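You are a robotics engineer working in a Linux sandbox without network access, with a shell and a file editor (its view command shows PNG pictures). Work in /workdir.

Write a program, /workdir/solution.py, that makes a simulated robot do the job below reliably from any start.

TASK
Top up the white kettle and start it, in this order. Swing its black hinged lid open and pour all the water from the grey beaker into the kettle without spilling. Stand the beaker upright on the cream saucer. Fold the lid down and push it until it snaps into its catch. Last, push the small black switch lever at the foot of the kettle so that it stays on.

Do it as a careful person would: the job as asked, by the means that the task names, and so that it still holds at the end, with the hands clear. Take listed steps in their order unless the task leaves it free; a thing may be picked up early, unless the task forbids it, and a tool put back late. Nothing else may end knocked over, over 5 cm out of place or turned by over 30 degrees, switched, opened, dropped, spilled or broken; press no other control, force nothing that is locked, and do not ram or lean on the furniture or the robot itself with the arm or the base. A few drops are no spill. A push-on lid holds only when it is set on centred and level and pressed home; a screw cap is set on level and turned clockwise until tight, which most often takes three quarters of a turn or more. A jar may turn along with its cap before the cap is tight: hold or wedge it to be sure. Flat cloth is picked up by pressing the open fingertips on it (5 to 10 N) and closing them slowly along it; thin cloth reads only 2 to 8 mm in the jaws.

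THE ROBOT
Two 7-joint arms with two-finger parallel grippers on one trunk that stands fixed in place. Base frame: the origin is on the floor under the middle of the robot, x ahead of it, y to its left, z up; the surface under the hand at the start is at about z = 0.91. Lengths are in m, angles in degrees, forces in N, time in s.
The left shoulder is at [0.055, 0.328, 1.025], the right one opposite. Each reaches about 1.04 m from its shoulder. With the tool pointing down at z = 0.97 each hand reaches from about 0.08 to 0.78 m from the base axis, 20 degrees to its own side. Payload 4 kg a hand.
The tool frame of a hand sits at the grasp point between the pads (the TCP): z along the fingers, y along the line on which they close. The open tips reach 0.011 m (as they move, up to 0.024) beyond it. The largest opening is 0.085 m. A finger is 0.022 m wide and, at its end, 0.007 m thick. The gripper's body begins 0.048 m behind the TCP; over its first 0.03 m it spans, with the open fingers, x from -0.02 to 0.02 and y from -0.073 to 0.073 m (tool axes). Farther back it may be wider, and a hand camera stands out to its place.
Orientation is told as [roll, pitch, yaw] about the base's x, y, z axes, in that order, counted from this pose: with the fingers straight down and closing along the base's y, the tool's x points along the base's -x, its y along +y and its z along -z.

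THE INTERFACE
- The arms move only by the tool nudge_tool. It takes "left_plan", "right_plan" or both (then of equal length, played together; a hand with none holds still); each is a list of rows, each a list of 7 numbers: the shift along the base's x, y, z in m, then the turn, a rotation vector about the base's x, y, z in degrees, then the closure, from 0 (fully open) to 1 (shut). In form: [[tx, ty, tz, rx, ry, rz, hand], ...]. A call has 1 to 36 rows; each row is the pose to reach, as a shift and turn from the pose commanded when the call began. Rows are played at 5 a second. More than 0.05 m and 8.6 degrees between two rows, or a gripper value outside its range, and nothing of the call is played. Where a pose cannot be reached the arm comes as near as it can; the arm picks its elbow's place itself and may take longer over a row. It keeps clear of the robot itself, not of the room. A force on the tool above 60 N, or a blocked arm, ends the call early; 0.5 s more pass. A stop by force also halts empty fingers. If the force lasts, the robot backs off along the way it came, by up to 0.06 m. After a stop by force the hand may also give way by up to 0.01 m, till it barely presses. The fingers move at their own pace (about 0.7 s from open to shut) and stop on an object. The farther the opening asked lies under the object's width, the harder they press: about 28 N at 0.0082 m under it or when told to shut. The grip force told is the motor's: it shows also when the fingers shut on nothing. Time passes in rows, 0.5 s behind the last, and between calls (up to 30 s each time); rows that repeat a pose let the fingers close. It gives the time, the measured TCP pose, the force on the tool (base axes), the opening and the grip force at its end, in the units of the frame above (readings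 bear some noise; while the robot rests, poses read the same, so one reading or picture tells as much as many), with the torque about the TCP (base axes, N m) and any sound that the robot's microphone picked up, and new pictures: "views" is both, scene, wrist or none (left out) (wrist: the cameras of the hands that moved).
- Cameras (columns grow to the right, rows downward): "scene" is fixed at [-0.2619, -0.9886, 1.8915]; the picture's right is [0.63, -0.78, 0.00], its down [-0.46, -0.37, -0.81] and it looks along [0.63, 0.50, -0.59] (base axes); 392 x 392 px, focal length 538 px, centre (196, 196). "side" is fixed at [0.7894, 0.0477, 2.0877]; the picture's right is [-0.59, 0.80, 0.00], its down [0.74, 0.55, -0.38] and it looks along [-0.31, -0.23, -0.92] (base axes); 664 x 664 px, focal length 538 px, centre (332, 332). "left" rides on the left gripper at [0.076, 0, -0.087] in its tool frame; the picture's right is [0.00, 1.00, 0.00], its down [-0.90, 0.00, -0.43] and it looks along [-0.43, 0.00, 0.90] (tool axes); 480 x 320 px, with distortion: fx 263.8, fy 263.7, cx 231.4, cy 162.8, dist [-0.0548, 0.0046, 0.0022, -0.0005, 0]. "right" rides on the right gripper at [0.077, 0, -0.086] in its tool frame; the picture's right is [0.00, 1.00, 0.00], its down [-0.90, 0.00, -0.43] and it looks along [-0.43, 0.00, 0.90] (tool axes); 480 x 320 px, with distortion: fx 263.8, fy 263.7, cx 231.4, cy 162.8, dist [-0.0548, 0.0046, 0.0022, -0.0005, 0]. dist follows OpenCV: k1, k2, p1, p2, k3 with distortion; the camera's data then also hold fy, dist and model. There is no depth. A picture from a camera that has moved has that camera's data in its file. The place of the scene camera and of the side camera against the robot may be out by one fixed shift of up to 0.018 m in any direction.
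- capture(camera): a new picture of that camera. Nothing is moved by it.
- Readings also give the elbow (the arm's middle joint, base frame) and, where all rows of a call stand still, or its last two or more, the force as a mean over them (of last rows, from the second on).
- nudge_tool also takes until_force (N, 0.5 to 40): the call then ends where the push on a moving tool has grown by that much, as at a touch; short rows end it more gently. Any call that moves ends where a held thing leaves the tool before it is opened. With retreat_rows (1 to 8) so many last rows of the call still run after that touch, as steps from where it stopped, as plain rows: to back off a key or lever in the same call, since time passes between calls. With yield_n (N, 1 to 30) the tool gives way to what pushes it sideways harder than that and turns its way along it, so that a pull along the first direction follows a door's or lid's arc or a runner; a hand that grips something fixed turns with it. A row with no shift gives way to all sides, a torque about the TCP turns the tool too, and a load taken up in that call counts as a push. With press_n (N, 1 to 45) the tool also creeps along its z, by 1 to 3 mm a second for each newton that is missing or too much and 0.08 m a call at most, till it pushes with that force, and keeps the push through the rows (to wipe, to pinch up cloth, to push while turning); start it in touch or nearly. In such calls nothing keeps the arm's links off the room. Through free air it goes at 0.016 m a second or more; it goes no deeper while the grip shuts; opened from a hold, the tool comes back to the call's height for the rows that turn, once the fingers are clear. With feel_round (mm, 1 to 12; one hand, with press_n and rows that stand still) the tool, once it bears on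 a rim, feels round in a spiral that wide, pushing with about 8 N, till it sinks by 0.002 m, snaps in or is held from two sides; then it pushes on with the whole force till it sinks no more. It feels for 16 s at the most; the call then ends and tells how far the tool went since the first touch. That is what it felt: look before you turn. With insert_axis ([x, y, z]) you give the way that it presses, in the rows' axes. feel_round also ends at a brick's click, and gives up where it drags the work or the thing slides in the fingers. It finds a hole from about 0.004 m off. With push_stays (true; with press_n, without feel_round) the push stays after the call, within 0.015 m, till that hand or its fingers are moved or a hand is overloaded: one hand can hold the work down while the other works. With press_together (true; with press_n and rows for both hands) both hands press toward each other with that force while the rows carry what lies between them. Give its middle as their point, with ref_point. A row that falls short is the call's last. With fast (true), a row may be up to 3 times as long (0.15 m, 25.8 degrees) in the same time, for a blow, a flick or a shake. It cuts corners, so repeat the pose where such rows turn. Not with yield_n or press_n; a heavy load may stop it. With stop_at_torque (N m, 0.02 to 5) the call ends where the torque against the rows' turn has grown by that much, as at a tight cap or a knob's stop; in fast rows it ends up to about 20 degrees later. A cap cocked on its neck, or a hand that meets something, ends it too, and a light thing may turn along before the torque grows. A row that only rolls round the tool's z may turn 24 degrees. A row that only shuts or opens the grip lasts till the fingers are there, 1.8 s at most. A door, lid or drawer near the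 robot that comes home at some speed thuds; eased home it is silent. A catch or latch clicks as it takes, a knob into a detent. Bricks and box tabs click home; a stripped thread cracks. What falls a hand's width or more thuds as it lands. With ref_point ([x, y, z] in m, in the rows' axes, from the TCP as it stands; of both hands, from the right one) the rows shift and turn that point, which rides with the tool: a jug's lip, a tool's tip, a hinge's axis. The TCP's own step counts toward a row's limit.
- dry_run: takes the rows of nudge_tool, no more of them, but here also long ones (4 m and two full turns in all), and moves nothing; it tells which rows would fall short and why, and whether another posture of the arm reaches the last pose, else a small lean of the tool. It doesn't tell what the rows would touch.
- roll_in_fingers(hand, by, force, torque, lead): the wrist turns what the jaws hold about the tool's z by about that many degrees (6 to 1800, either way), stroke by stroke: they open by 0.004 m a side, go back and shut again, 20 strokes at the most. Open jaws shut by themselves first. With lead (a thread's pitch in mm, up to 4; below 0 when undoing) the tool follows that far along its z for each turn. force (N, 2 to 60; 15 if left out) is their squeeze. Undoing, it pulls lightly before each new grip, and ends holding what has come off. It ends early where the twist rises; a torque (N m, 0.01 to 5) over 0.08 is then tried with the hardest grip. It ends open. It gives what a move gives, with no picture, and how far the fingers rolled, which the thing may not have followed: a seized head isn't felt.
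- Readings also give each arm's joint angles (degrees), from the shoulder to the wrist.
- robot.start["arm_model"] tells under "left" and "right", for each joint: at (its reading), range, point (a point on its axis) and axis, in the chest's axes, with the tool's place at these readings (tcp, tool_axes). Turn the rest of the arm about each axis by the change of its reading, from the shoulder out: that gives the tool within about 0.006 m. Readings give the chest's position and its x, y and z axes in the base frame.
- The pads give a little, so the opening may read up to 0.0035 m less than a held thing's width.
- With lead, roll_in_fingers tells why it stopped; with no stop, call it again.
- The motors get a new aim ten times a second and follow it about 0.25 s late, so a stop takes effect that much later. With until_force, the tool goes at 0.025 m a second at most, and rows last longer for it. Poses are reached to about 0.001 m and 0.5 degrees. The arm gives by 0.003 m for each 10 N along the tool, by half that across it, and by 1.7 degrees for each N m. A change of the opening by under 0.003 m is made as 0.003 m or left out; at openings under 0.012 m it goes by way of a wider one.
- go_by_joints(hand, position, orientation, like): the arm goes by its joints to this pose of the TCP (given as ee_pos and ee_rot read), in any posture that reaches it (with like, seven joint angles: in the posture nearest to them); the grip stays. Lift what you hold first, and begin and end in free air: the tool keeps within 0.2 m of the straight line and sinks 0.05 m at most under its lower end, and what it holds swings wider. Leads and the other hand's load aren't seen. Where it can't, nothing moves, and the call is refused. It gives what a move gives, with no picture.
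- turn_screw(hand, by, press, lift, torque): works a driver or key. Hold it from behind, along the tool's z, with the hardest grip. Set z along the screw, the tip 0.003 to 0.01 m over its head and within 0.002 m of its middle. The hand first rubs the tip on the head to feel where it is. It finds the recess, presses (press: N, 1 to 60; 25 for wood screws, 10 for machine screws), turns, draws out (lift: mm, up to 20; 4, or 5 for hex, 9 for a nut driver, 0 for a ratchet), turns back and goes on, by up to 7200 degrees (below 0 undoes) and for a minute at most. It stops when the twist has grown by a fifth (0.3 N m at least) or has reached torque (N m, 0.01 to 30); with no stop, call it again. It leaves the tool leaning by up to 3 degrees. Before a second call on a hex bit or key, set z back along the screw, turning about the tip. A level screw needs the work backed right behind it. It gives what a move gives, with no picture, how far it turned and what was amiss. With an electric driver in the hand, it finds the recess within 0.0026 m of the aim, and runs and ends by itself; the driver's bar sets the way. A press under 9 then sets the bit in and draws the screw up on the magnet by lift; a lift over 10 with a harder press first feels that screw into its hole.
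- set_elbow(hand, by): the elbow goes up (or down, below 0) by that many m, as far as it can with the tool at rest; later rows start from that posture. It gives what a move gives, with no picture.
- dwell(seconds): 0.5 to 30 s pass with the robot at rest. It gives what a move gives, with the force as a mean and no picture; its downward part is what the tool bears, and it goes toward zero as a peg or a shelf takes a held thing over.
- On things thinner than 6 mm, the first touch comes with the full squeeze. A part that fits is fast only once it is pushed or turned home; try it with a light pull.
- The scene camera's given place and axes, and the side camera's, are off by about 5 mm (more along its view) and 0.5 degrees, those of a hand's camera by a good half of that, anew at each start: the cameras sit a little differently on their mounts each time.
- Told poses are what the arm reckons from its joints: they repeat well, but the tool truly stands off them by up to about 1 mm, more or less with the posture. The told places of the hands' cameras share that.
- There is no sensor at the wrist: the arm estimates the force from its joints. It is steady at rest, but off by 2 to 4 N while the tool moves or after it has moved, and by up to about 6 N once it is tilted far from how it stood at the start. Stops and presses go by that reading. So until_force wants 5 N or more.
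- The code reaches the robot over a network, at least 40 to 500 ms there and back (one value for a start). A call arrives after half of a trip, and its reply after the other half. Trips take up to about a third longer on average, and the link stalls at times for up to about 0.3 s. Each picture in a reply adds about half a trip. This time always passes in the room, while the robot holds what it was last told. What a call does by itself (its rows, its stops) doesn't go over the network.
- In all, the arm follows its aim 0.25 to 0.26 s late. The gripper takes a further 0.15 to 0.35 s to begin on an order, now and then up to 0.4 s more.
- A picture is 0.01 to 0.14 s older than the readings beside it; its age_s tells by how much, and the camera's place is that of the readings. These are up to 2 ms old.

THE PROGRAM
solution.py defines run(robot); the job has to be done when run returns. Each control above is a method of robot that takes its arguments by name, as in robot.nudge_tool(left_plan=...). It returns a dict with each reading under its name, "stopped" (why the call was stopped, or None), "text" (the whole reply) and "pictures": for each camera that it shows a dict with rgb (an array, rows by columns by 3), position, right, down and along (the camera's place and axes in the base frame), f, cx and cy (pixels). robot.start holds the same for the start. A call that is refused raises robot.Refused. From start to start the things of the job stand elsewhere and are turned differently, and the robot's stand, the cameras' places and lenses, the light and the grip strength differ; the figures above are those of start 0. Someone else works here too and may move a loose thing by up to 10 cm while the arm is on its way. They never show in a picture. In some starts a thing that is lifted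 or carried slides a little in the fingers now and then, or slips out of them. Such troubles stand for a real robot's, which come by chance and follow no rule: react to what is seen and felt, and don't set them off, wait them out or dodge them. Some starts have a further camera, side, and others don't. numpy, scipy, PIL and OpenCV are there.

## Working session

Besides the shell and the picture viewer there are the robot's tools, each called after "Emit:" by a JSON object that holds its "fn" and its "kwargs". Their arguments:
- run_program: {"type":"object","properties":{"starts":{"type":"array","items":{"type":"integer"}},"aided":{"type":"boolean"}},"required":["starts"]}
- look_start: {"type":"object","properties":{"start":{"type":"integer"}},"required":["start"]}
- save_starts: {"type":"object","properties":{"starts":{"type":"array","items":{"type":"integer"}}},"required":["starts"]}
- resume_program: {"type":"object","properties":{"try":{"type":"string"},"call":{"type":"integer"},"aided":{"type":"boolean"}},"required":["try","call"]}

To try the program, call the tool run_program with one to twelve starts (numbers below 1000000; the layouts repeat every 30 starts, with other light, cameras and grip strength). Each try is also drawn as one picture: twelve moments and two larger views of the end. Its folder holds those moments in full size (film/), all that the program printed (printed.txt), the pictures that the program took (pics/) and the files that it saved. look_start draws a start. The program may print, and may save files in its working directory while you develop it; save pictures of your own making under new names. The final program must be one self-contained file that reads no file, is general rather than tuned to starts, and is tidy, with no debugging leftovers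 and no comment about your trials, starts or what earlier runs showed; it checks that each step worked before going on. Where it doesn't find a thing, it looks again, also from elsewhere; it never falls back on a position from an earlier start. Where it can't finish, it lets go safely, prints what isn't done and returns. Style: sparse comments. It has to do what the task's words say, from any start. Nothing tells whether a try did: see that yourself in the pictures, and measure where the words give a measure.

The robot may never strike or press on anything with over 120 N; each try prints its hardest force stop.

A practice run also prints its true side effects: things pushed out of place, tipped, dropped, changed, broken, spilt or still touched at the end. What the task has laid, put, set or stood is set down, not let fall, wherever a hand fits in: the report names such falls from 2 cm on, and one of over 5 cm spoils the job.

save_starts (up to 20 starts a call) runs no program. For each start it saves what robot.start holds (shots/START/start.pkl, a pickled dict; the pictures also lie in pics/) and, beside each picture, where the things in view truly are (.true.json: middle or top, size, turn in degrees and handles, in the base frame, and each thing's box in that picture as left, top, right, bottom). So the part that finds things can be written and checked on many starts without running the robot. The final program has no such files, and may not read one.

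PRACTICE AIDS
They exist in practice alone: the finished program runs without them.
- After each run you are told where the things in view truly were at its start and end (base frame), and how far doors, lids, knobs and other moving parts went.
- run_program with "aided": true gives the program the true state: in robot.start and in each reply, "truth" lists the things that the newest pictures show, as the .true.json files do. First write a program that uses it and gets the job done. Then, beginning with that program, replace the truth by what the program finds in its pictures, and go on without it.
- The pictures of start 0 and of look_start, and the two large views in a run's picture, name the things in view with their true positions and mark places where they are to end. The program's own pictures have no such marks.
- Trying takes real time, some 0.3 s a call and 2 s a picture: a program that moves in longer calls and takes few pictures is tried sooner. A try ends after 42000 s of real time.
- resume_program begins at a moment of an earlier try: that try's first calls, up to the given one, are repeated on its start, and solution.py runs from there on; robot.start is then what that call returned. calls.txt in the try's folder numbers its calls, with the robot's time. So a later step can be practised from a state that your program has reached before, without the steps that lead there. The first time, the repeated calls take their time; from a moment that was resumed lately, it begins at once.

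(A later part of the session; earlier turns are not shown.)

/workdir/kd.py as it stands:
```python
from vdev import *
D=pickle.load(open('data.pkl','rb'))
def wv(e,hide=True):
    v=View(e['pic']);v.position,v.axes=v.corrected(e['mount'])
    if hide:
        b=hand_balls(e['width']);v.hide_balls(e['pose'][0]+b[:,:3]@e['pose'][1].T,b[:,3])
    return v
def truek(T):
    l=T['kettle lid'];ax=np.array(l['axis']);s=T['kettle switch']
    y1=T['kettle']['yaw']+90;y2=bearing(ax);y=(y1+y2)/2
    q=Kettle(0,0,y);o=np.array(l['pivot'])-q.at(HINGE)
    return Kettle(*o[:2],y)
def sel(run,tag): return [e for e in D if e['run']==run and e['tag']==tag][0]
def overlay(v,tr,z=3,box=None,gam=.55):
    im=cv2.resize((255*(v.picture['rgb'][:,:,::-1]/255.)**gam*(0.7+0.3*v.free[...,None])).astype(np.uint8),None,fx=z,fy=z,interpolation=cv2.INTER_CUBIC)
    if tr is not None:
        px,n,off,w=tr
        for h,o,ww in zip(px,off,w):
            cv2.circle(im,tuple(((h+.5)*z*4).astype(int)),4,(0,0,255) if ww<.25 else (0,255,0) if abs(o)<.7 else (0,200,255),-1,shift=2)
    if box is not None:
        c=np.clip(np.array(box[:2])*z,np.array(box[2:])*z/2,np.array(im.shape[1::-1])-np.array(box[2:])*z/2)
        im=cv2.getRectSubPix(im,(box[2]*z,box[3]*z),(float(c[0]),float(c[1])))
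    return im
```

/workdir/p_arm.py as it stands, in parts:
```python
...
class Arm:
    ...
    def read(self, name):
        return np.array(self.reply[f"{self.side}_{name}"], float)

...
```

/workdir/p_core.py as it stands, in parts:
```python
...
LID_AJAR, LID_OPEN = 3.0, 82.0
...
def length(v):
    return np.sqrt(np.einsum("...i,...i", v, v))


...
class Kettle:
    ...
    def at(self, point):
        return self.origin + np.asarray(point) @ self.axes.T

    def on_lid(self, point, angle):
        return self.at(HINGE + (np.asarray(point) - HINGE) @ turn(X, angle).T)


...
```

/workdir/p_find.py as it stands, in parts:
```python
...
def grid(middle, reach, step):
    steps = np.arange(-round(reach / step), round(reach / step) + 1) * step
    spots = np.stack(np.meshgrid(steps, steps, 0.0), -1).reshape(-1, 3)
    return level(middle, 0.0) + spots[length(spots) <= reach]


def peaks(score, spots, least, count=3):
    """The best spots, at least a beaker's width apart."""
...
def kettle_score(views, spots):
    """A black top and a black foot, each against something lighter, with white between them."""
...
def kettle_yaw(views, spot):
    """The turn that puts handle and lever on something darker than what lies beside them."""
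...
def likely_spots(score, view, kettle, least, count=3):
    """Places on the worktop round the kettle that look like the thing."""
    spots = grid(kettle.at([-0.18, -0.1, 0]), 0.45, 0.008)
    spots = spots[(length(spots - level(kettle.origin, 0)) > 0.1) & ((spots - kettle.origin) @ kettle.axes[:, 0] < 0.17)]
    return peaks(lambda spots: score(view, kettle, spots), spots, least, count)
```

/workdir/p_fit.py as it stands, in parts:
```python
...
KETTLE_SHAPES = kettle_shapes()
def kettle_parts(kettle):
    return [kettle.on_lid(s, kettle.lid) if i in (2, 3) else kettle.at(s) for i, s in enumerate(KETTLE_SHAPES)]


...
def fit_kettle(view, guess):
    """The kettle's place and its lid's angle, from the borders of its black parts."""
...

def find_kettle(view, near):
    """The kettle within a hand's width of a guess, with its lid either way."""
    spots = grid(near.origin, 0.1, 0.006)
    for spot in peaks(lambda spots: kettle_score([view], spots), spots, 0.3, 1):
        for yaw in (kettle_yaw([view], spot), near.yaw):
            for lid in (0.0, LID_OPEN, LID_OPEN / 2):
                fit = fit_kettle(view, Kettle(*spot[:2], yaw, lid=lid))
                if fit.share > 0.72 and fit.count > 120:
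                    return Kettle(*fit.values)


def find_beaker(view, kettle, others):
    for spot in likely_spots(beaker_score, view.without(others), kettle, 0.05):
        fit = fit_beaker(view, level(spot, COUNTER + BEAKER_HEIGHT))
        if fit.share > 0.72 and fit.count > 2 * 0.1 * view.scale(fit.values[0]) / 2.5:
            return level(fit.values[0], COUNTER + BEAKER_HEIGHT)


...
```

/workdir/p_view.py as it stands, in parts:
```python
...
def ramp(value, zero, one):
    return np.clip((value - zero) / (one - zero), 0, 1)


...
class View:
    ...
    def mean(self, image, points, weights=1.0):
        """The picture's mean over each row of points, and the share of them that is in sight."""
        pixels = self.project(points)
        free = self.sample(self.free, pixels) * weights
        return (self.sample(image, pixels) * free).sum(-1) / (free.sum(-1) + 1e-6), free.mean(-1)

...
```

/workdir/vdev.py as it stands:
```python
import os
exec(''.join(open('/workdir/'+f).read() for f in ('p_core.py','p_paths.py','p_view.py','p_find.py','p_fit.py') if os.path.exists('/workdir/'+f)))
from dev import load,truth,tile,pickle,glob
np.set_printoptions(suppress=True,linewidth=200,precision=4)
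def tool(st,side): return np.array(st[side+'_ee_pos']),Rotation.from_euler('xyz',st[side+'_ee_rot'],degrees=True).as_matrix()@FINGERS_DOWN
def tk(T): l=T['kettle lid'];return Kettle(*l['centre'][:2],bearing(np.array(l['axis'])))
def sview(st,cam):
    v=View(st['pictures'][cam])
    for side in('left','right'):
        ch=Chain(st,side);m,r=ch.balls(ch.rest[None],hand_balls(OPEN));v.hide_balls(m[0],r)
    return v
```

```bash
cd /workdir && export OMP_NUM_THREADS=1 OPENBLAS_NUM_THREADS=1 && cat > t11.py <<'E'
from kd import *
import time
rng=np.random.default_rng(0);t0=time.time();n=0;R=[];B=[]
for e in D:
    if e['tag'] not in('far','ajar','open','closed','far3','back') or e['T']['kettle']['tilt']>0: continue
    k=truek(e['T']);v=wv(e);lid=e['T']['kettle lid']['now'];k.lid=lid
    g=Kettle(*(np.r_[k.origin[:2],k.yaw]+rng.uniform(-1,1,3)*[.04,.04,10]))
    f=find_kettle(v,g);n+=1
    if f is None: print(e['run'],e['tag'],'none');continue
    d=np.r_[(f.origin-k.origin)*1000,f.yaw-k.yaw,f.lid-lid];R.append(d)
    if np.abs(d).max()>3.5: print(e['run'],e['tag'],d)
    sp=list(likely_spots(bottle_score,v,k,0.3,1))
    B.append(np.nan if not sp else length(sp[0]-k.at([.06,-.217,0]))*1000)
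print(n,(time.time()-t0)/n,np.std(R,0));print(np.round(B))
E
python t11.py
```

```text
009_start14 back [ -0.0416   0.4282   0.5611  -0.2135 -83.9016]
009_start29 back [ -2.5664  -1.9766   0.3264  -0.5894 -79.6801]
009_start9 back none
013_start15 back none
013_start15 open [  0.2337  -2.0734  -0.4672  -0.0323 -86.747 ]
013_start20 back none
013_start20 open [ -0.2227   3.2067  -0.0644   0.5902 -85.1788]
013_start24 back none
013_start24 open [ -0.2062   0.1098  -0.0314   0.5201 -81.2449]
013_start3 back none
006_start0 open [ -0.4834   2.6277   0.421   -0.3248 -82.    ]
57 0.4868079570301792 [ 0.732   1.3955  0.5701  0.3497 26.5564]
[  7.  nan   5.  10.   7.  nan   5.  nan   3.  nan  23.  30.   6.  nan   4.  10.   7.  nan  18.  25.   1.  nan 106. 102.   7.  nan   9.  13.   5.   7.  14.   9.  13.  11.  12.   9.   6.   9.   8.
   5.   7.   5.   3.   7.  10.  11.  13.   8.  nan  nan   7.  14.]
```

```bash
cd /workdir && export OMP_NUM_THREADS=1 OPENBLAS_NUM_THREADS=1 && python - <<'E'
s=open('p_fit.py').read()
a=s.index('def find_kettle');b=s.index('def find_beaker')
s=s[:a]+'''def stands_open(view, kettle):
    black, seen = view.mean(ramp(view.light, 0.5, 0.35), kettle.on_lid(arc(0.035, 1.126, 0, 180, 12)[None], LID_OPEN))
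    return black[0] > 0.6 if seen[0] > 0.4 else kettle.lid > 45


def measure_kettle(view, guess):
    for _ in range(2):
        fit = fit_kettle(view, guess)
        guess = Kettle(*fit.values)
        is_open = stands_open(view, guess)
        if is_open == (guess.lid > 45):
            return guess if fit.share > 0.7 and fit.count > 120 else None
        guess.lid = LID_OPEN * is_open


def find_kettle(view, near):
    """The kettle within a hand's width of a guess."""
    for spot in peaks(lambda spots: kettle_score([view], spots), grid(near.origin, 0.1, 0.006), 0.3, 1):
        for yaw in (kettle_yaw([view], spot), near.yaw):
            kettle = measure_kettle(view, Kettle(*spot[:2], yaw, lid=near.lid))
            if kettle:
                return kettle


'''+s[b:]
open('p_fit.py','w').write(s)
s=open('t11.py').read().replace("'far3','back')","'far3')")
s=s.replace("    g=Kettle(*(np.r_[k.origin[:2],k.yaw]+rng.uniform(-1,1,3)*[.04,.04,10]))","    g=Kettle(*(np.r_[k.origin[:2],k.yaw]+rng.uniform(-1,1,3)*[.04,.04,10]),lid=82*rng.integers(2))\n    print(e['tag'],lid,np.round(view_b(v,k),2),end=' | ')")
s=s.replace("rng=","def view_b(view,kettle): return np.ravel(view.mean(ramp(view.light, 0.5, 0.35), kettle.on_lid(arc(0.035, 1.126, 0, 180, 12)[None], LID_OPEN)))\nrng=")
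open('t11.py','w').write(s)
E
python t11.py
```

```text
far -0.0 [0. 1.] | closed -0.0 [0.17 1.  ] | far3 -0.0 [0. 0.] | far -0.0 [0.07 1.  ] | closed -0.0 [0. 1.] | far3 -0.0 [0. 0.] | 009_start14 far3 [ 1.0775  0.5372 -0.2212  0.041  82.0155]
far -0.0 [0. 1.] | closed -0.0 [0.36 1.  ] | far3 -0.0 [0. 0.] | 009_start15 far3 [ 1.3987  0.4272  0.5319  0.1111 82.228 ]
far -0.0 [0. 1.] | closed -0.0 [0. 1.] | far3 -0.0 [0. 0.] | 009_start17 far3 [ 0.4412  0.7076 -0.0999 -0.3735 82.5053]
far -0.0 [0.05 1.  ] | closed -0.0 [0.08 1.  ] | far3 -0.0 [0. 0.] | 009_start24 far3 [ 0.5878 -0.7666  0.2977  0.0934 82.    ]
far -0.0 [0. 1.] | closed -0.0 [0. 1.] | far3 -0.0 [0. 0.] | far -0.0 [0. 1.] | closed -0.0 [0. 1.] | far3 -0.0 [0. 0.] | far -0.0 [0. 1.] | closed -0.0 [0. 1.] | far3 -0.0 [0. 0.] | 009_start9 far3 [-0.0406  0.3462  0.1418  0.0114 82.4283]
far -0.0 [0.08 1.  ] | ajar 2.9 [0.08 1.  ] | 013_start15 ajar [ 0.2074 -2.1179  0.3857 -0.1231 -4.1368]
open 81.7 [1. 1.] | closed -0.0 [0.08 1.  ] | far -0.0 [0.02 1.  ] | ajar 2.9 [0. 1.] | open 82.0 [0.9 1. ] | closed -0.0 [0. 1.] | far -0.0 [0.2 1. ] | ajar 2.9 [0.17 1.  ] | open 81.9 [1. 1.] | closed -0.0 [0.23 1.  ] | far -0.0 [0.33 1.  ] | ajar 2.9 [0.33 1.  ] | open 82.0 [1. 1.] | closed -0.0 [0.34 1.  ] | far -0.0 [0. 1.] | open 82.0 [0. 0.] | 006_start0 open [ -0.4366   2.5733   0.3537  -0.2589 -82.    ]
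closed -0.0 [0. 1.] | far3 -0.0 [0. 0.] | 44 0.4510408802465959 [ 0.6569  1.3433  0.5663  0.2404 29.4521]
[  7.   5.  10.   7.   5.  nan   3.  23.  30.   6.   4.  10.   7.  18.  25.   1. 106. 102.   7.   9.  13.   5.   7.  14.   9.  13.  11.  12.   9.   6.   9.   8.   5.   7.   5.   3.   7.  10.  11.
  13.   8.  nan   7.  14.]
```

```bash
cd /workdir && export OMP_NUM_THREADS=1 OPENBLAS_NUM_THREADS=1 && cp p_fit.py p_fit.bak && cat > t12.py <<'E'
from kd import *
R={}
for e in D:
    if e['tag'] not in('far','ajar','closed','preknob','rel') or e['T']['kettle']['tilt']>0: continue
    k=truek(e['T']);v=wv(e);lid=e['T']['kettle lid']['now']
    if lid>5: continue
    r=[]
    for g in(0,1.5,3):
        k.lid=g;r.append(fit_kettle(v,k).values[4])
    R.setdefault((e['tag'],round(lid)),[]).append(r)
for t,r in R.items(): print(t,np.array(r).round(1).T)
E
python t12.py; python - <<'E'
s=open('/workdir/p_fit.py').read()
s=s.replace('''    return [kettle.on_lid(s, kettle.lid) if i in (2, 3) else kettle.at(s) for i, s in enumerate(KETTLE_SHAPES)]''','''    """The gap under a lid that is ajar looks as black as the lid."""
    parts = [kettle.on_lid(s, kettle.lid) if i in (2, 3) else kettle.at(s) for i, s in enumerate(KETTLE_SHAPES)]
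    gap = kettle.at(KETTLE_SHAPES[2][:80]) if kettle.lid < 20 else parts[2][:80]
    parts[2] = np.r_[gap, parts[2][80:]]
    return parts''')
open('/workdir/p_fit.py','w').write(s)
E
python t12.py
```

```text
('far', 0) [[ 0.2 -0.2  0.  -0.2  0.3  0.3  0.3 -0.2 -0.1 -0.1 -0.3 -1.  -0.1]
 [ 0.2 -0.1  0.1 -0.2  0.4  0.4  0.3 -0.2 -0.1 -0.  -0.3 -1.  -0. ]
 [ 0.2 -0.1  0.1 -0.2  0.4  0.5  0.4 -0.1 -0.  -0.  -0.3 -0.9  0.1]]
('preknob', 0) [[ 0.2 -0.5  0.4 -0.   0.1 -0.3 -0.1  0.2 -0.4]
 [ 0.3 -0.4  0.5  0.   0.1 -0.2 -0.   0.2 -0.4]
 [ 0.3 -0.4  0.5  0.1  0.2 -0.1 -0.   0.3 -0.3]]
('rel', 0) [[ 0.3  0.2  0.2 -0.3 -0.6]
 [ 0.4  0.3  0.2 -0.2 -0.6]
 [ 0.6  0.3  0.2 -0.1 -0.5]]
('closed', 0) [[ 0.   0.   0.1 -0.2  0.2  0.   0.6 -0.   0.1 -0.  -0.2 -0.7 -0.2]
 [ 0.2  0.1  0.1 -0.2  0.3  0.1  0.8  0.1  0.2 -0.  -0.1 -0.6 -0.1]
 [ 0.3  0.1  0.2 -0.1  0.3  0.2  0.8  0.1  0.2 -0.  -0.  -0.6 -0. ]]
('rel', 3) [[2.  2.6 3.3 3.3 3.  2.8 2.4 2.5]
 [2.1 2.7 3.3 3.3 3.  2.8 2.5 2.5]
 [2.1 2.7 3.4 3.3 3.1 2.9 2.5 2.5]]
('ajar', 3) [[-1.2  2.2  2.5  2.1]
 [ 3.5  2.3  2.5  2.1]
 [ 3.5  2.4  2.6  2.2]]
('preknob', 3) [[3.2 3.7 2.8 2.3]
 [3.2 3.8 2.9 2.4]
 [3.2 3.7 2.9 2.5]]
('far', 0) [[ 0.2  0.3  0.5  0.1 -0.1  0.9 -0.6  0.4  0.6 -0.2 -0.7 -1.2 -0.7]
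 [ 0.3  0.3  0.6  0.2 -0.1  1.  -0.5  0.4  0.6 -0.2 -0.6 -1.2 -0.7]
 [ 0.3  0.4  0.6  0.2 -0.   1.  -0.5  0.5  0.6 -0.1 -0.6 -1.1 -0.6]]
('preknob', 0) [[ 0.4  0.2  0.7  0.2  0.2  0.4 -0.   0.6 -0.6]
 [ 0.4  0.3  0.8  0.2  0.3  0.4 -0.   0.6 -0.6]
 [ 0.4  0.3  0.8  0.2  0.3  0.5  0.   0.6 -0.6]]
('rel', 0) [[ 0.3  0.3  0.5  0.  -0.6]
 [ 0.4  0.4  0.6  0.1 -0.6]
 [ 0.5  0.4  0.6  0.1 -0.6]]
('closed', 0) [[ 0.3  0.2  0.4  0.3  0.1  0.7 -1.   0.4  0.7 -0.2 -0.5 -1.  -0.2]
 [ 0.4  0.3  0.5  0.4  0.   0.7 -1.   0.5  0.7 -0.1 -0.5 -0.9 -0.1]
 [ 0.6  0.3  0.5  0.4  0.2  0.7 -0.9  0.5  0.8 -0.1 -0.4 -0.9 -0. ]]
('rel', 3) [[3.4 3.3 3.6 3.3 2.9 2.7 2.4 2.3]
 [3.5 3.3 3.7 3.4 2.9 2.8 2.4 2.4]
 [3.5 3.3 3.7 3.4 3.  2.8 2.5 2.4]]
('ajar', 3) [[3.5 2.7 2.4 1.7]
 [3.5 2.8 2.4 1.8]
 [3.5 2.8 2.5 1.8]]
('preknob', 3) [[3.6 3.4 2.8 2.3]
 [3.6 3.5 2.9 2.4]
 [3.6 3.5 2.9 2.5]]
```

```bash
cd /workdir && cp p_fit.bak p_fit.py && grep -l dry_run *.py runs/*/solution.py; grep -h -i -E "fall short|would|reach" runs/00[3-8]*/printed.txt | cut -c1-420 | sort | uniq | head -12; grep -h -E "^   (pour|lever)|REPOST|refused" runs/009*/printed.txt | cut -c1-260
```

```text
e1.py
runs/003_start0/solution.py
['right hand out of reach, approached as far as the arm can: row 1 (row 1: joint 1, 3, 5, 7 at its end (1 is at the shoulder); short by 0.009 m and 3.0 degrees)']
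['right hand out of reach, approached as far as the arm can: row 2 (row 2: joint 1, 3, 5 at its end (1 is at the shoulder); short by 0.006 m and 4.0 degrees)']
['right hand out of reach, approached as far as the arm can: row 2 (row 2: joint 1, 3, 5, 7 at its end (1 is at the shoulder); short by 0.019 m and 4.0 degrees)']
['right hand out of reach, approached as far as the arm can: row 2 (row 2: joint 7 at its end (1 is at the shoulder); short by 0.012 m and 6.0 degrees)']
right hand out of reach, approached as far as the arm can: row 1
right hand would fall short: row 1 (row 1: joint 1 at its end (1 is at the shoulder); short by 0.306 m and 0.0 degrees; no clear posture reaches the last pose from here)
   pour cost 0.37 worst 0.61 joint range {'yaw': -39.0, 'pitch': 29.0, 'set_yaw': 37.0, 'way': 29.0, 'way_end': -54.0, 'lean': 22.0, 'height': 0.035} [-108  -69  -48  119  -74   56   27]
REPOST True 94.14062667016005 [ -0. -66.  79.  -0. -49.  94.   7.]
   lever cost 0.22 worst 0.56 lever {'yaw': 26.0, 'pitch': 49.0, 'roll': -0.213} [ -72    9  -76   89 -151  -52  149]
   pour cost 0.86 worst 0.41 joint range {'yaw': 66.0, 'pitch': 19.0, 'set_yaw': -63.0, 'way': 16.0, 'way_end': -38.0, 'lean': 14.0, 'height': 0.033} [ 65 -66  75 109  -6  71  77]
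   lever cost 0.39 worst 0.51 lever {'yaw': -7.0, 'pitch': 58.0, 'roll': 0.137} [ 142  -28  107   65 -121  -96  108]
   pour cost 0.43 worst 0.68 lid {'yaw': 7.0, 'pitch': 29.0, 'set_yaw': 41.0, 'way': 25.0, 'way_end': -44.0, 'lean': 12.0, 'height': 0.053} [ -8  35  76  96 -95  89 105]
refused it found no way there; nothing moved
REPOST False 85.894414416443 [ 33.  86.  43. -13.  73.  25. -56.]
   lever cost 0.21 worst 0.56 lever {'yaw': 30.0, 'pitch': 48.0, 'roll': 0.076} [ 109  -31   86   84 -127  -61  147]
   pour cost 0.14 worst 0.88 lid {'yaw': 14.0, 'pitch': 20.0, 'set_yaw': 22.0, 'way': 23.0, 'way_end': -44.0, 'lean': 20.0, 'height': 0.039} [  22   43  -50   79  104   82 -106]
   lever cost 0.21 worst 0.56 lever {'yaw': 29.0, 'pitch': 49.0, 'roll': 0.043} [ 16  48 -52  28  77  93 -59]
   pour cost 0.16 worst 0.90 lid {'yaw': -71.0, 'pitch': 25.0, 'set_yaw': -70.0, 'way': 12.0, 'way_end': -42.0, 'lean': 22.0, 'height': 0.045} [  63   34   27   78 -135  -96   66]
   lever cost 0.23 worst 0.57 lever {'yaw': 42.0, 'pitch': 47.0, 'roll': -0.266} [ 12   0  39  94 -25  48  38]
REPOST True 21.147020207260578 [  8. -10. -18.   0.  21. -14.  -7.]
   pour cost 0.24 worst 0.72 lid {'yaw': 49.0, 'pitch': 31.0, 'set_yaw': -73.0, 'way': 26.0, 'way_end': -50.0, 'lean': 21.0, 'height': 0.047} [ 26  18  85 113 -71  99 124]
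   lever cost 0.22 worst 0.56 lever {'yaw': 30.0, 'pitch': 48.0, 'roll': -0.177} [ 85 -15 118  83 -19  61  53]
REPOST True 18.402407793940785 [  4.   9. -14.  -0.  18.  -9. -10.]
   pour cost 0.30 worst 0.74 joint range {'yaw': -95.0, 'pitch': 19.0, 'set_yaw': -75.0, 'way': 11.0, 'way_end': -42.0, 'lean': 16.0, 'height': 0.056} [-113  -39 -133   83 -145 -102   64]
   lever cost 0.21 worst 0.57 lever {'yaw': 31.0, 'pitch': 47.0, 'roll': 0.037} [-125  -29  -61   97  -60   71   57]
REPOST True 21.742012772642905 [  3.   9. -17.  -1.  22.  -8. -11.]
   pour cost 0.26 worst 0.70 lid {'yaw': -48.0, 'pitch': 30.0, 'set_yaw': -68.0, 'way': 13.0, 'way_end': -48.0, 'lean': 12.0, 'height': 0.044} [-128  -56  -62  113  -78   44   35]
   lever cost 0.21 worst 0.57 lever {'yaw': 27.0, 'pitch': 48.0, 'roll': -0.035} [-128  -39  -62   91  -64   75   44]
```

```bash
cd /workdir && wc -l p_*.py && cat p_core.py
```

```text
   65 p_arm.py
  307 p_core.py
  112 p_find.py
  214 p_fit.py
  133 p_paths.py
  162 p_view.py
  993 total
"""Top up the kettle and start it: lid open, pour, beaker on the saucer, lid shut, switch on."""
import copy
from collections import namedtuple

import cv2
import numpy as np
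from scipy.ndimage import gaussian_filter1d
from scipy.spatial import ConvexHull
from scipy.spatial.transform import Rotation

X, Y, UP = np.eye(3)
FINGERS_DOWN = np.diag([-1.0, 1.0, -1.0])
COUNTER = 0.91
OPEN = 0.0853

BEAKER_RADIUS, BEAKER_BORE, BEAKER_HEIGHT = 0.0365, 0.0338, 0.095
SAUCER_RADIUS, SAUCER_RIM, SAUCER_WELL = 0.075, 0.930, 0.916
BOTTLE_RADIUS, BOTTLE_TOP = 0.034, 1.13

# Kettle frame: origin on the floor under its axis, y towards the spout, x towards its back.
BODY_FOOT, MOUTH = 0.943, 1.122
HINGE = np.array([0.0, -0.0613, 1.125])
KNOB = np.array([0.0, 0.0135, 1.148])
LID_AJAR, LID_OPEN = 3.0, 82.0
LEVER_OUT = np.array([-0.866, -0.5, 0.0])
LEVER_PAD = 0.116 * LEVER_OUT + 0.951 * UP
HANDLE = np.array([[0, -0.061, 1.104], [0, -0.099, 1.107], [0, -0.114, 1.099], [0, -0.122, 1.085],
                   [0, -0.127, 0.996], [0, -0.120, 0.981], [0, -0.109, 0.972], [0, -0.078, 0.964]])


class Trouble(Exception):
    pass


# ---------------------------------------------------------------- geometry

def length(v):
    return np.sqrt(np.einsum("...i,...i", v, v))


def unit(v):
    v = np.asarray(v, float)
    return v / length(v)[..., None]


def turn(axis, degrees):
    return Rotation.from_rotvec(np.asarray(axis) * np.radians(degrees)[..., None]).as_matrix()


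def apply(R, v):
    return np.einsum("...ij,...j->...i", R, v)


def inverse(R):
    return np.swapaxes(R, -1, -2)


def turn_between(R0, R1):
    return Rotation.from_matrix(R1 @ inverse(R0)).as_rotvec()


def heading(degrees):
    return apply(turn(UP, degrees), X)


def bearing(v):
    return np.degrees(np.arctan2(v[..., 1], v[..., 0]))


def aim(yaw, pitch, roll=0.0):
    """Fingers along this heading, this far below level, the camera on top at roll 0."""
    return turn(UP, yaw) @ turn(Y, pitch - 90.0) @ FINGERS_DOWN @ turn(UP, roll + 180.0)


def blend(a, b, share):
    spin = Rotation.from_rotvec(turn_between(a[1], b[1]) * share).as_matrix()
    return a[0] + (b[0] - a[0]) * share, spin @ a[1]


def level(xy, z):
    return np.asarray(xy, float)[..., :2] @ np.eye(3)[:2] + z * UP


def tip_reach(width):
    return float(np.interp(width, [0.0, 0.025, 0.05, 0.072, OPEN], [0.024, 0.0235, 0.021, 0.016, 0.011]))


class Kettle:
    def __init__(self, x, y, yaw, z=0.0, lid=0.0):
        self.origin, self.yaw, self.axes, self.lid = np.array([x, y, z]), yaw, turn(UP, yaw), lid

    def at(self, point):
        return self.origin + np.asarray(point) @ self.axes.T

    def on_lid(self, point, angle):
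        return self.at(HINGE + (np.asarray(point) - HINGE) @ turn(X, angle).T)


# ---------------------------------------------------------------- clearance

def cylinder(middle, axis, radius, half, taper=0.0):
    def distance(p):
        d = p - middle
        h = d @ axis
        out = np.sqrt(np.maximum(np.einsum("...i,...i", d, d) - h * h, 0)) - radius + taper * np.clip(h, -half, half)
        end = np.abs(h) - half
        return np.minimum(np.maximum(out, end), 0) + np.hypot(np.maximum(out, 0), np.maximum(end, 0))
    return distance


def post(xy, radius, top, taper=0.0):
    return cylinder(level(xy, (top + COUNTER) / 2), UP, radius, (top - COUNTER) / 2, taper)


def rod(a, b, radius):
    def distance(p):
        share = np.clip((p - a) @ (b - a) / ((b - a) @ (b - a)), 0, 1)
        return length(p - a - share[..., None] * (b - a)) - radius
    return distance


def block(kettle, low, high):
    def distance(p):
        local = (p - kettle.origin) @ kettle.axes
        out = np.maximum(np.array(low) - local, local - np.array(high))
        return np.minimum(out.max(-1), 0) + length(np.maximum(out, 0))
    return distance


def kettle_obstacles(kettle, lid):
    """(name, distance function, clearance wanted) for the kettle and the corner that it stands in."""
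    k = kettle
    found = [("counter", lambda p: p[..., 2] - COUNTER, 0.02),
             ("wall", block(k, [0.15, -2, 0], [1, 2, 3]), 0.03),
             ("shelf", block(k, [-0.035, -2, 1.41], [1, 2, 3]), 0.04),
             ("tap", block(k, [-0.11, -0.61, 0], [1, -0.5, 1.3]), 0.04),
             ("iron", block(k, [-0.4, 0.27, 0], [1, 0.6, 1.04]), 0.04),
             ("body", post(k.origin, 0.0705, MOUTH, 0.1), 0.018),
             ("body", rod(k.at([0, 0.05, 1.105]), k.at([0, 0.07, 1.112]), 0.012), 0.018),
             ("lever", post(k.origin, 0.091, 0.934), 0.015),
             ("lever", rod(k.at(LEVER_PAD - 0.04 * LEVER_OUT), k.at(LEVER_PAD), 0.013), 0.02),
             ("handle", rod(k.at([0, -0.06, 1.103]), k.at([0, -0.115, 1.1]), 0.015), 0.015),
             ("handle", rod(k.at([0, -0.117, 1.1]), k.at([0, -0.12, 0.98]), 0.018), 0.015)]
    if lid is not None:
        normal = k.axes @ turn(X, lid) @ UP
        found += [("lid", cylinder(k.on_lid([0, 0, 1.126], lid), normal, 0.058, 0.008), 0.02),
                  ("lid", cylinder(k.on_lid(KNOB, lid), normal, 0.011, 0.005), 0.02)]
    return found


def hand_balls(width):
    """Balls (x, y, z, radius) that cover the hand; the first four are the fingers."""
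    shut, side, tip = 1 - width / OPEN, width / 2 + 0.005, tip_reach(width)
    pairs = [(0, side, tip - 0.008, 0.012), (0, side, tip - 0.026, 0.013),
             (0, side + 0.011, tip - 0.047, 0.017), (0, 0.056 - 0.02 * shut, -0.06 + 0.014 * shut, 0.018),
             (0, 0.054 - 0.003 * shut, -0.085 + 0.021 * shut, 0.018), (0, 0.018, -0.076, 0.027),
             (0.06, 0.027, -0.151, 0.024)]
    balls = [(x, s * y, z, r) for x, y, z, r in pairs for s in (1, -1)]
    balls += [(0, 0, z, 0.041) for z in (-0.12, -0.155, -0.19, -0.23)]
    balls += [(0, 0, -0.27, 0.05), (0, 0, -0.31, 0.058), (-0.04, 0, -0.101, 0.025),
              (0.081, 0, -0.1, 0.02), (0.055, 0, -0.113, 0.012)]
    return np.array(balls)


# ---------------------------------------------------------------- arm model and path search

class Chain:
    """Batched kinematics of one arm."""

    def __init__(self, start, side):
        model, chest = start["arm_model"][side], np.array(start["chest position"])
        axes = np.array(start["chest axes"]).T
        self.rest, self.limits = np.radians(model["at"]), np.radians(model["range"]).T
        self.points, self.axes = chest + np.array(model["point"]) @ axes.T, unit(model["axis"]) @ axes.T
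        self.tcp = chest + axes @ model["tcp"]
        self.tool = Rotation.from_matrix(axes @ np.array(model["tool_axes"]).T).as_matrix()
        self.skew = [np.cross(np.eye(3), a) for a in self.axes]
        self.shoulder = self.points[1]

    def forward(self, q):
        R, t = np.tile(np.eye(3), (len(q), 1, 1)), 0.0
        points, axes = np.empty((2, len(q), 7, 3))
        for i, K in enumerate(self.skew):
            points[:, i], axes[:, i] = R @ self.points[i] + t, R @ self.axes[i]
            a = (q[:, i] - self.rest[i])[:, None, None]
            R = R @ (np.eye(3) + np.sin(a) * K + (1 - np.cos(a)) * (K @ K))
            t = points[:, i] - R @ self.points[i]
        return R @ self.tcp + t, R @ self.tool, points, axes

    def follow(self, q, pose, rounds=2):
        """The least change of the joints towards a pose, as the arm makes it, and the miss before the last round."""
        for _ in range(rounds):
            p, R, points, axes = self.forward(q)
            miss = np.concatenate([pose[0] - p, 0.3 * turn_between(R, pose[1])], 1)
            Jt = np.concatenate([np.cross(axes, p[:, None] - points), 0.3 * axes], 2)
            step = (Jt @ np.linalg.solve(inverse(Jt) @ Jt + 2e-5 * np.eye(6), miss[..., None]))[..., 0]
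            step /= np.maximum(1, np.abs(step).max(1, keepdims=True) / 0.5)
            q = np.clip(q + step, *self.limits)
        return q, length(miss)

    def balls(self, q, hand):
        p, R, points, _ = self.forward(q)
        shoulder, elbow, wrist = points[:, 1], points[:, 3], points[:, 5]
        links = [elbow + (wrist - elbow) * s for s in (0.8, 0.6, 0.4, 0.2, 0)] + [0.7 * elbow + 0.3 * shoulder]
        middles = np.concatenate([p[:, None] + hand[..., :3] @ inverse(R), np.stack(links, 1)], 1)
        radii = np.r_[hand.reshape(-1, *hand.shape[-2:])[0, :, 3], 0.047, 0.047, 0.05, 0.055, 0.07, 0.055]
        return middles, radii


# A straight piece of path: its end pose, the jaws' opening, what the fingers (or the whole hand) may come
# close to, and points of a held thing in the tool frame.
Leg = namedtuple("Leg", "pose width touch skip load", defaults=(OPEN, (), (), None))
Plan = namedtuple("Plan", "values joints cost worst why")


class Search:
    """Finds the free values of a path, and a posture to begin it in, by playing many on the arm model."""

    def __init__(self, chain, obstacles):
        self.chain, self.obstacles = chain, obstacles
        self.rng = np.random.default_rng(0)

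    def note(self, name, margin):
        self.margins[name] = np.minimum(self.margins.get(name, 1.0), margin)

    def check_room(self, q, leg, wider=1.0):
        hand = hand_balls(leg.width)
        own = len(hand)
        if leg.load is not None:
            load = np.broadcast_to(leg.load, (len(q), *leg.load.shape[-2:]))
            hand = np.concatenate([np.tile(hand, (len(q), 1, 1)), np.pad(load, ((0, 0), (0, 0), (0, 1)))], 1)
        middles, radii = self.chain.balls(q, hand)
        for name, distance, wanted in self.obstacles:
            if name in leg.skip:
                continue
            gaps = distance(middles) - radii
            if name in leg.touch:
                gaps[:, :4] = gaps[:, own:hand.shape[-2]] = 1.0
            if name == "own base":
                gaps = gaps[:, :-6]
            self.note(name, gaps.min(1) / (wanted * wider))

    def check_joints(self, q):
        low, high = self.chain.limits
        self.note("joint range", np.degrees(np.minimum(q - low, high - q)).min(1) / 20)
        self.note("straight wrist", 0.3 + np.degrees(np.abs(q[:, 5])) / 30)

    def check_swing(self, q0, q1, leg):
        ends = self.chain.forward(q0)[0], self.chain.forward(q1)[0]
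        for share in np.linspace(0.15, 0.85, 6):
            q = q0 + (q1 - q0) * share
            p = self.chain.forward(q)[0]
            self.check_room(q, Leg(None, leg.width), 1.5)
            self.note("swing", (0.19 - length(p - ends[0] - (ends[1] - ends[0]) * share)) / 0.05)
            self.note("swing", (p[:, 2] - np.minimum(ends[0][:, 2], ends[1][:, 2]) + 0.045) / 0.02)

    def play(self, q, legs):
        pose = self.chain.forward(q)[:2]
        for leg in legs:
            end = np.broadcast_to(leg.pose[0], pose[0].shape), np.broadcast_to(leg.pose[1], pose[1].shape)
            size = np.maximum(length(end[0] - pose[0]) / 0.04, np.degrees(length(turn_between(pose[1], end[1]))) / 10)
            steps = int(np.percentile(size, 80)) + 1
            for i in range(1, steps + 1):
                before = q
                q, miss = self.chain.follow(q, blend(pose, end, i / steps), 3)
                self.note("reach", 1.1 - miss / 0.002)
                self.note("whip", (45 - np.degrees(np.abs(q - before)).max(1) / np.maximum(size / steps, 0.5)) / 25)
                self.check_joints(q)
                self.check_room(q, leg)
            pose = end

    def best(self, build, ranges, now, repost=False, guess=None, rounds=7, size=160):
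        """build(values) gives the legs and a cost; with repost, the first leg is a move by joints."""
        names, rng = list(ranges), self.rng
        low, high = np.array([ranges[n] for n in names], float).reshape(-1, 2).T
        size = size if names or repost else 1
        now = np.tile(now, (size, 1))
        values, q = rng.uniform(low, high, (size, len(names))), now.copy()
        if guess:
            values[0] = np.clip([guess.get(n, v) for n, v in zip(names, values[0])], low, high)
        if repost:
            q[size // 4:] = rng.uniform(*(0.7 * self.chain.limits), (size - size // 4, 7))
            q[size // 4:, 3] = 1.2
        for step in range(rounds):
            self.margins = {}
            legs, cost = build(dict(zip(names, values.T)))
            if repost:
                first = legs[0].pose
                q, _ = self.chain.follow(q, (first[0], np.broadcast_to(first[1], (size, 3, 3))), 25 if step == 0 else 10)
                self.check_swing(now, q, legs[0])
                cost = cost + 0.004 * length(q - now)
            self.play(q, legs)
            margins = np.array([np.broadcast_to(m, size) for m in self.margins.values()])
            lack = np.minimum(1 - margins, 4 + np.log1p(np.abs(margins)))
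            cost = cost + (lack ** 2).sum(0)
            order = np.argsort(cost)
            top = order[0]
            plan = Plan(dict(zip(names, values[top])), q[top], cost[top], margins[:, top].min(),
                        list(self.margins)[margins[:, top].argmin()])
            if size == 1:
                break
            keep = size // 10
            parents = order[np.r_[np.arange(keep), rng.integers(0, keep, size - keep)]]
            spread = 0.3 * 0.75 ** step * rng.uniform(0.2, 1, (size, 1)) * (np.arange(size) >= keep)[:, None]
            values = np.clip(values[parents] + spread * (high - low) * rng.normal(size=values.shape), low, high)
            q = q[parents] + (3 * spread * rng.normal(size=q.shape) if repost else 0)
        return plan
```

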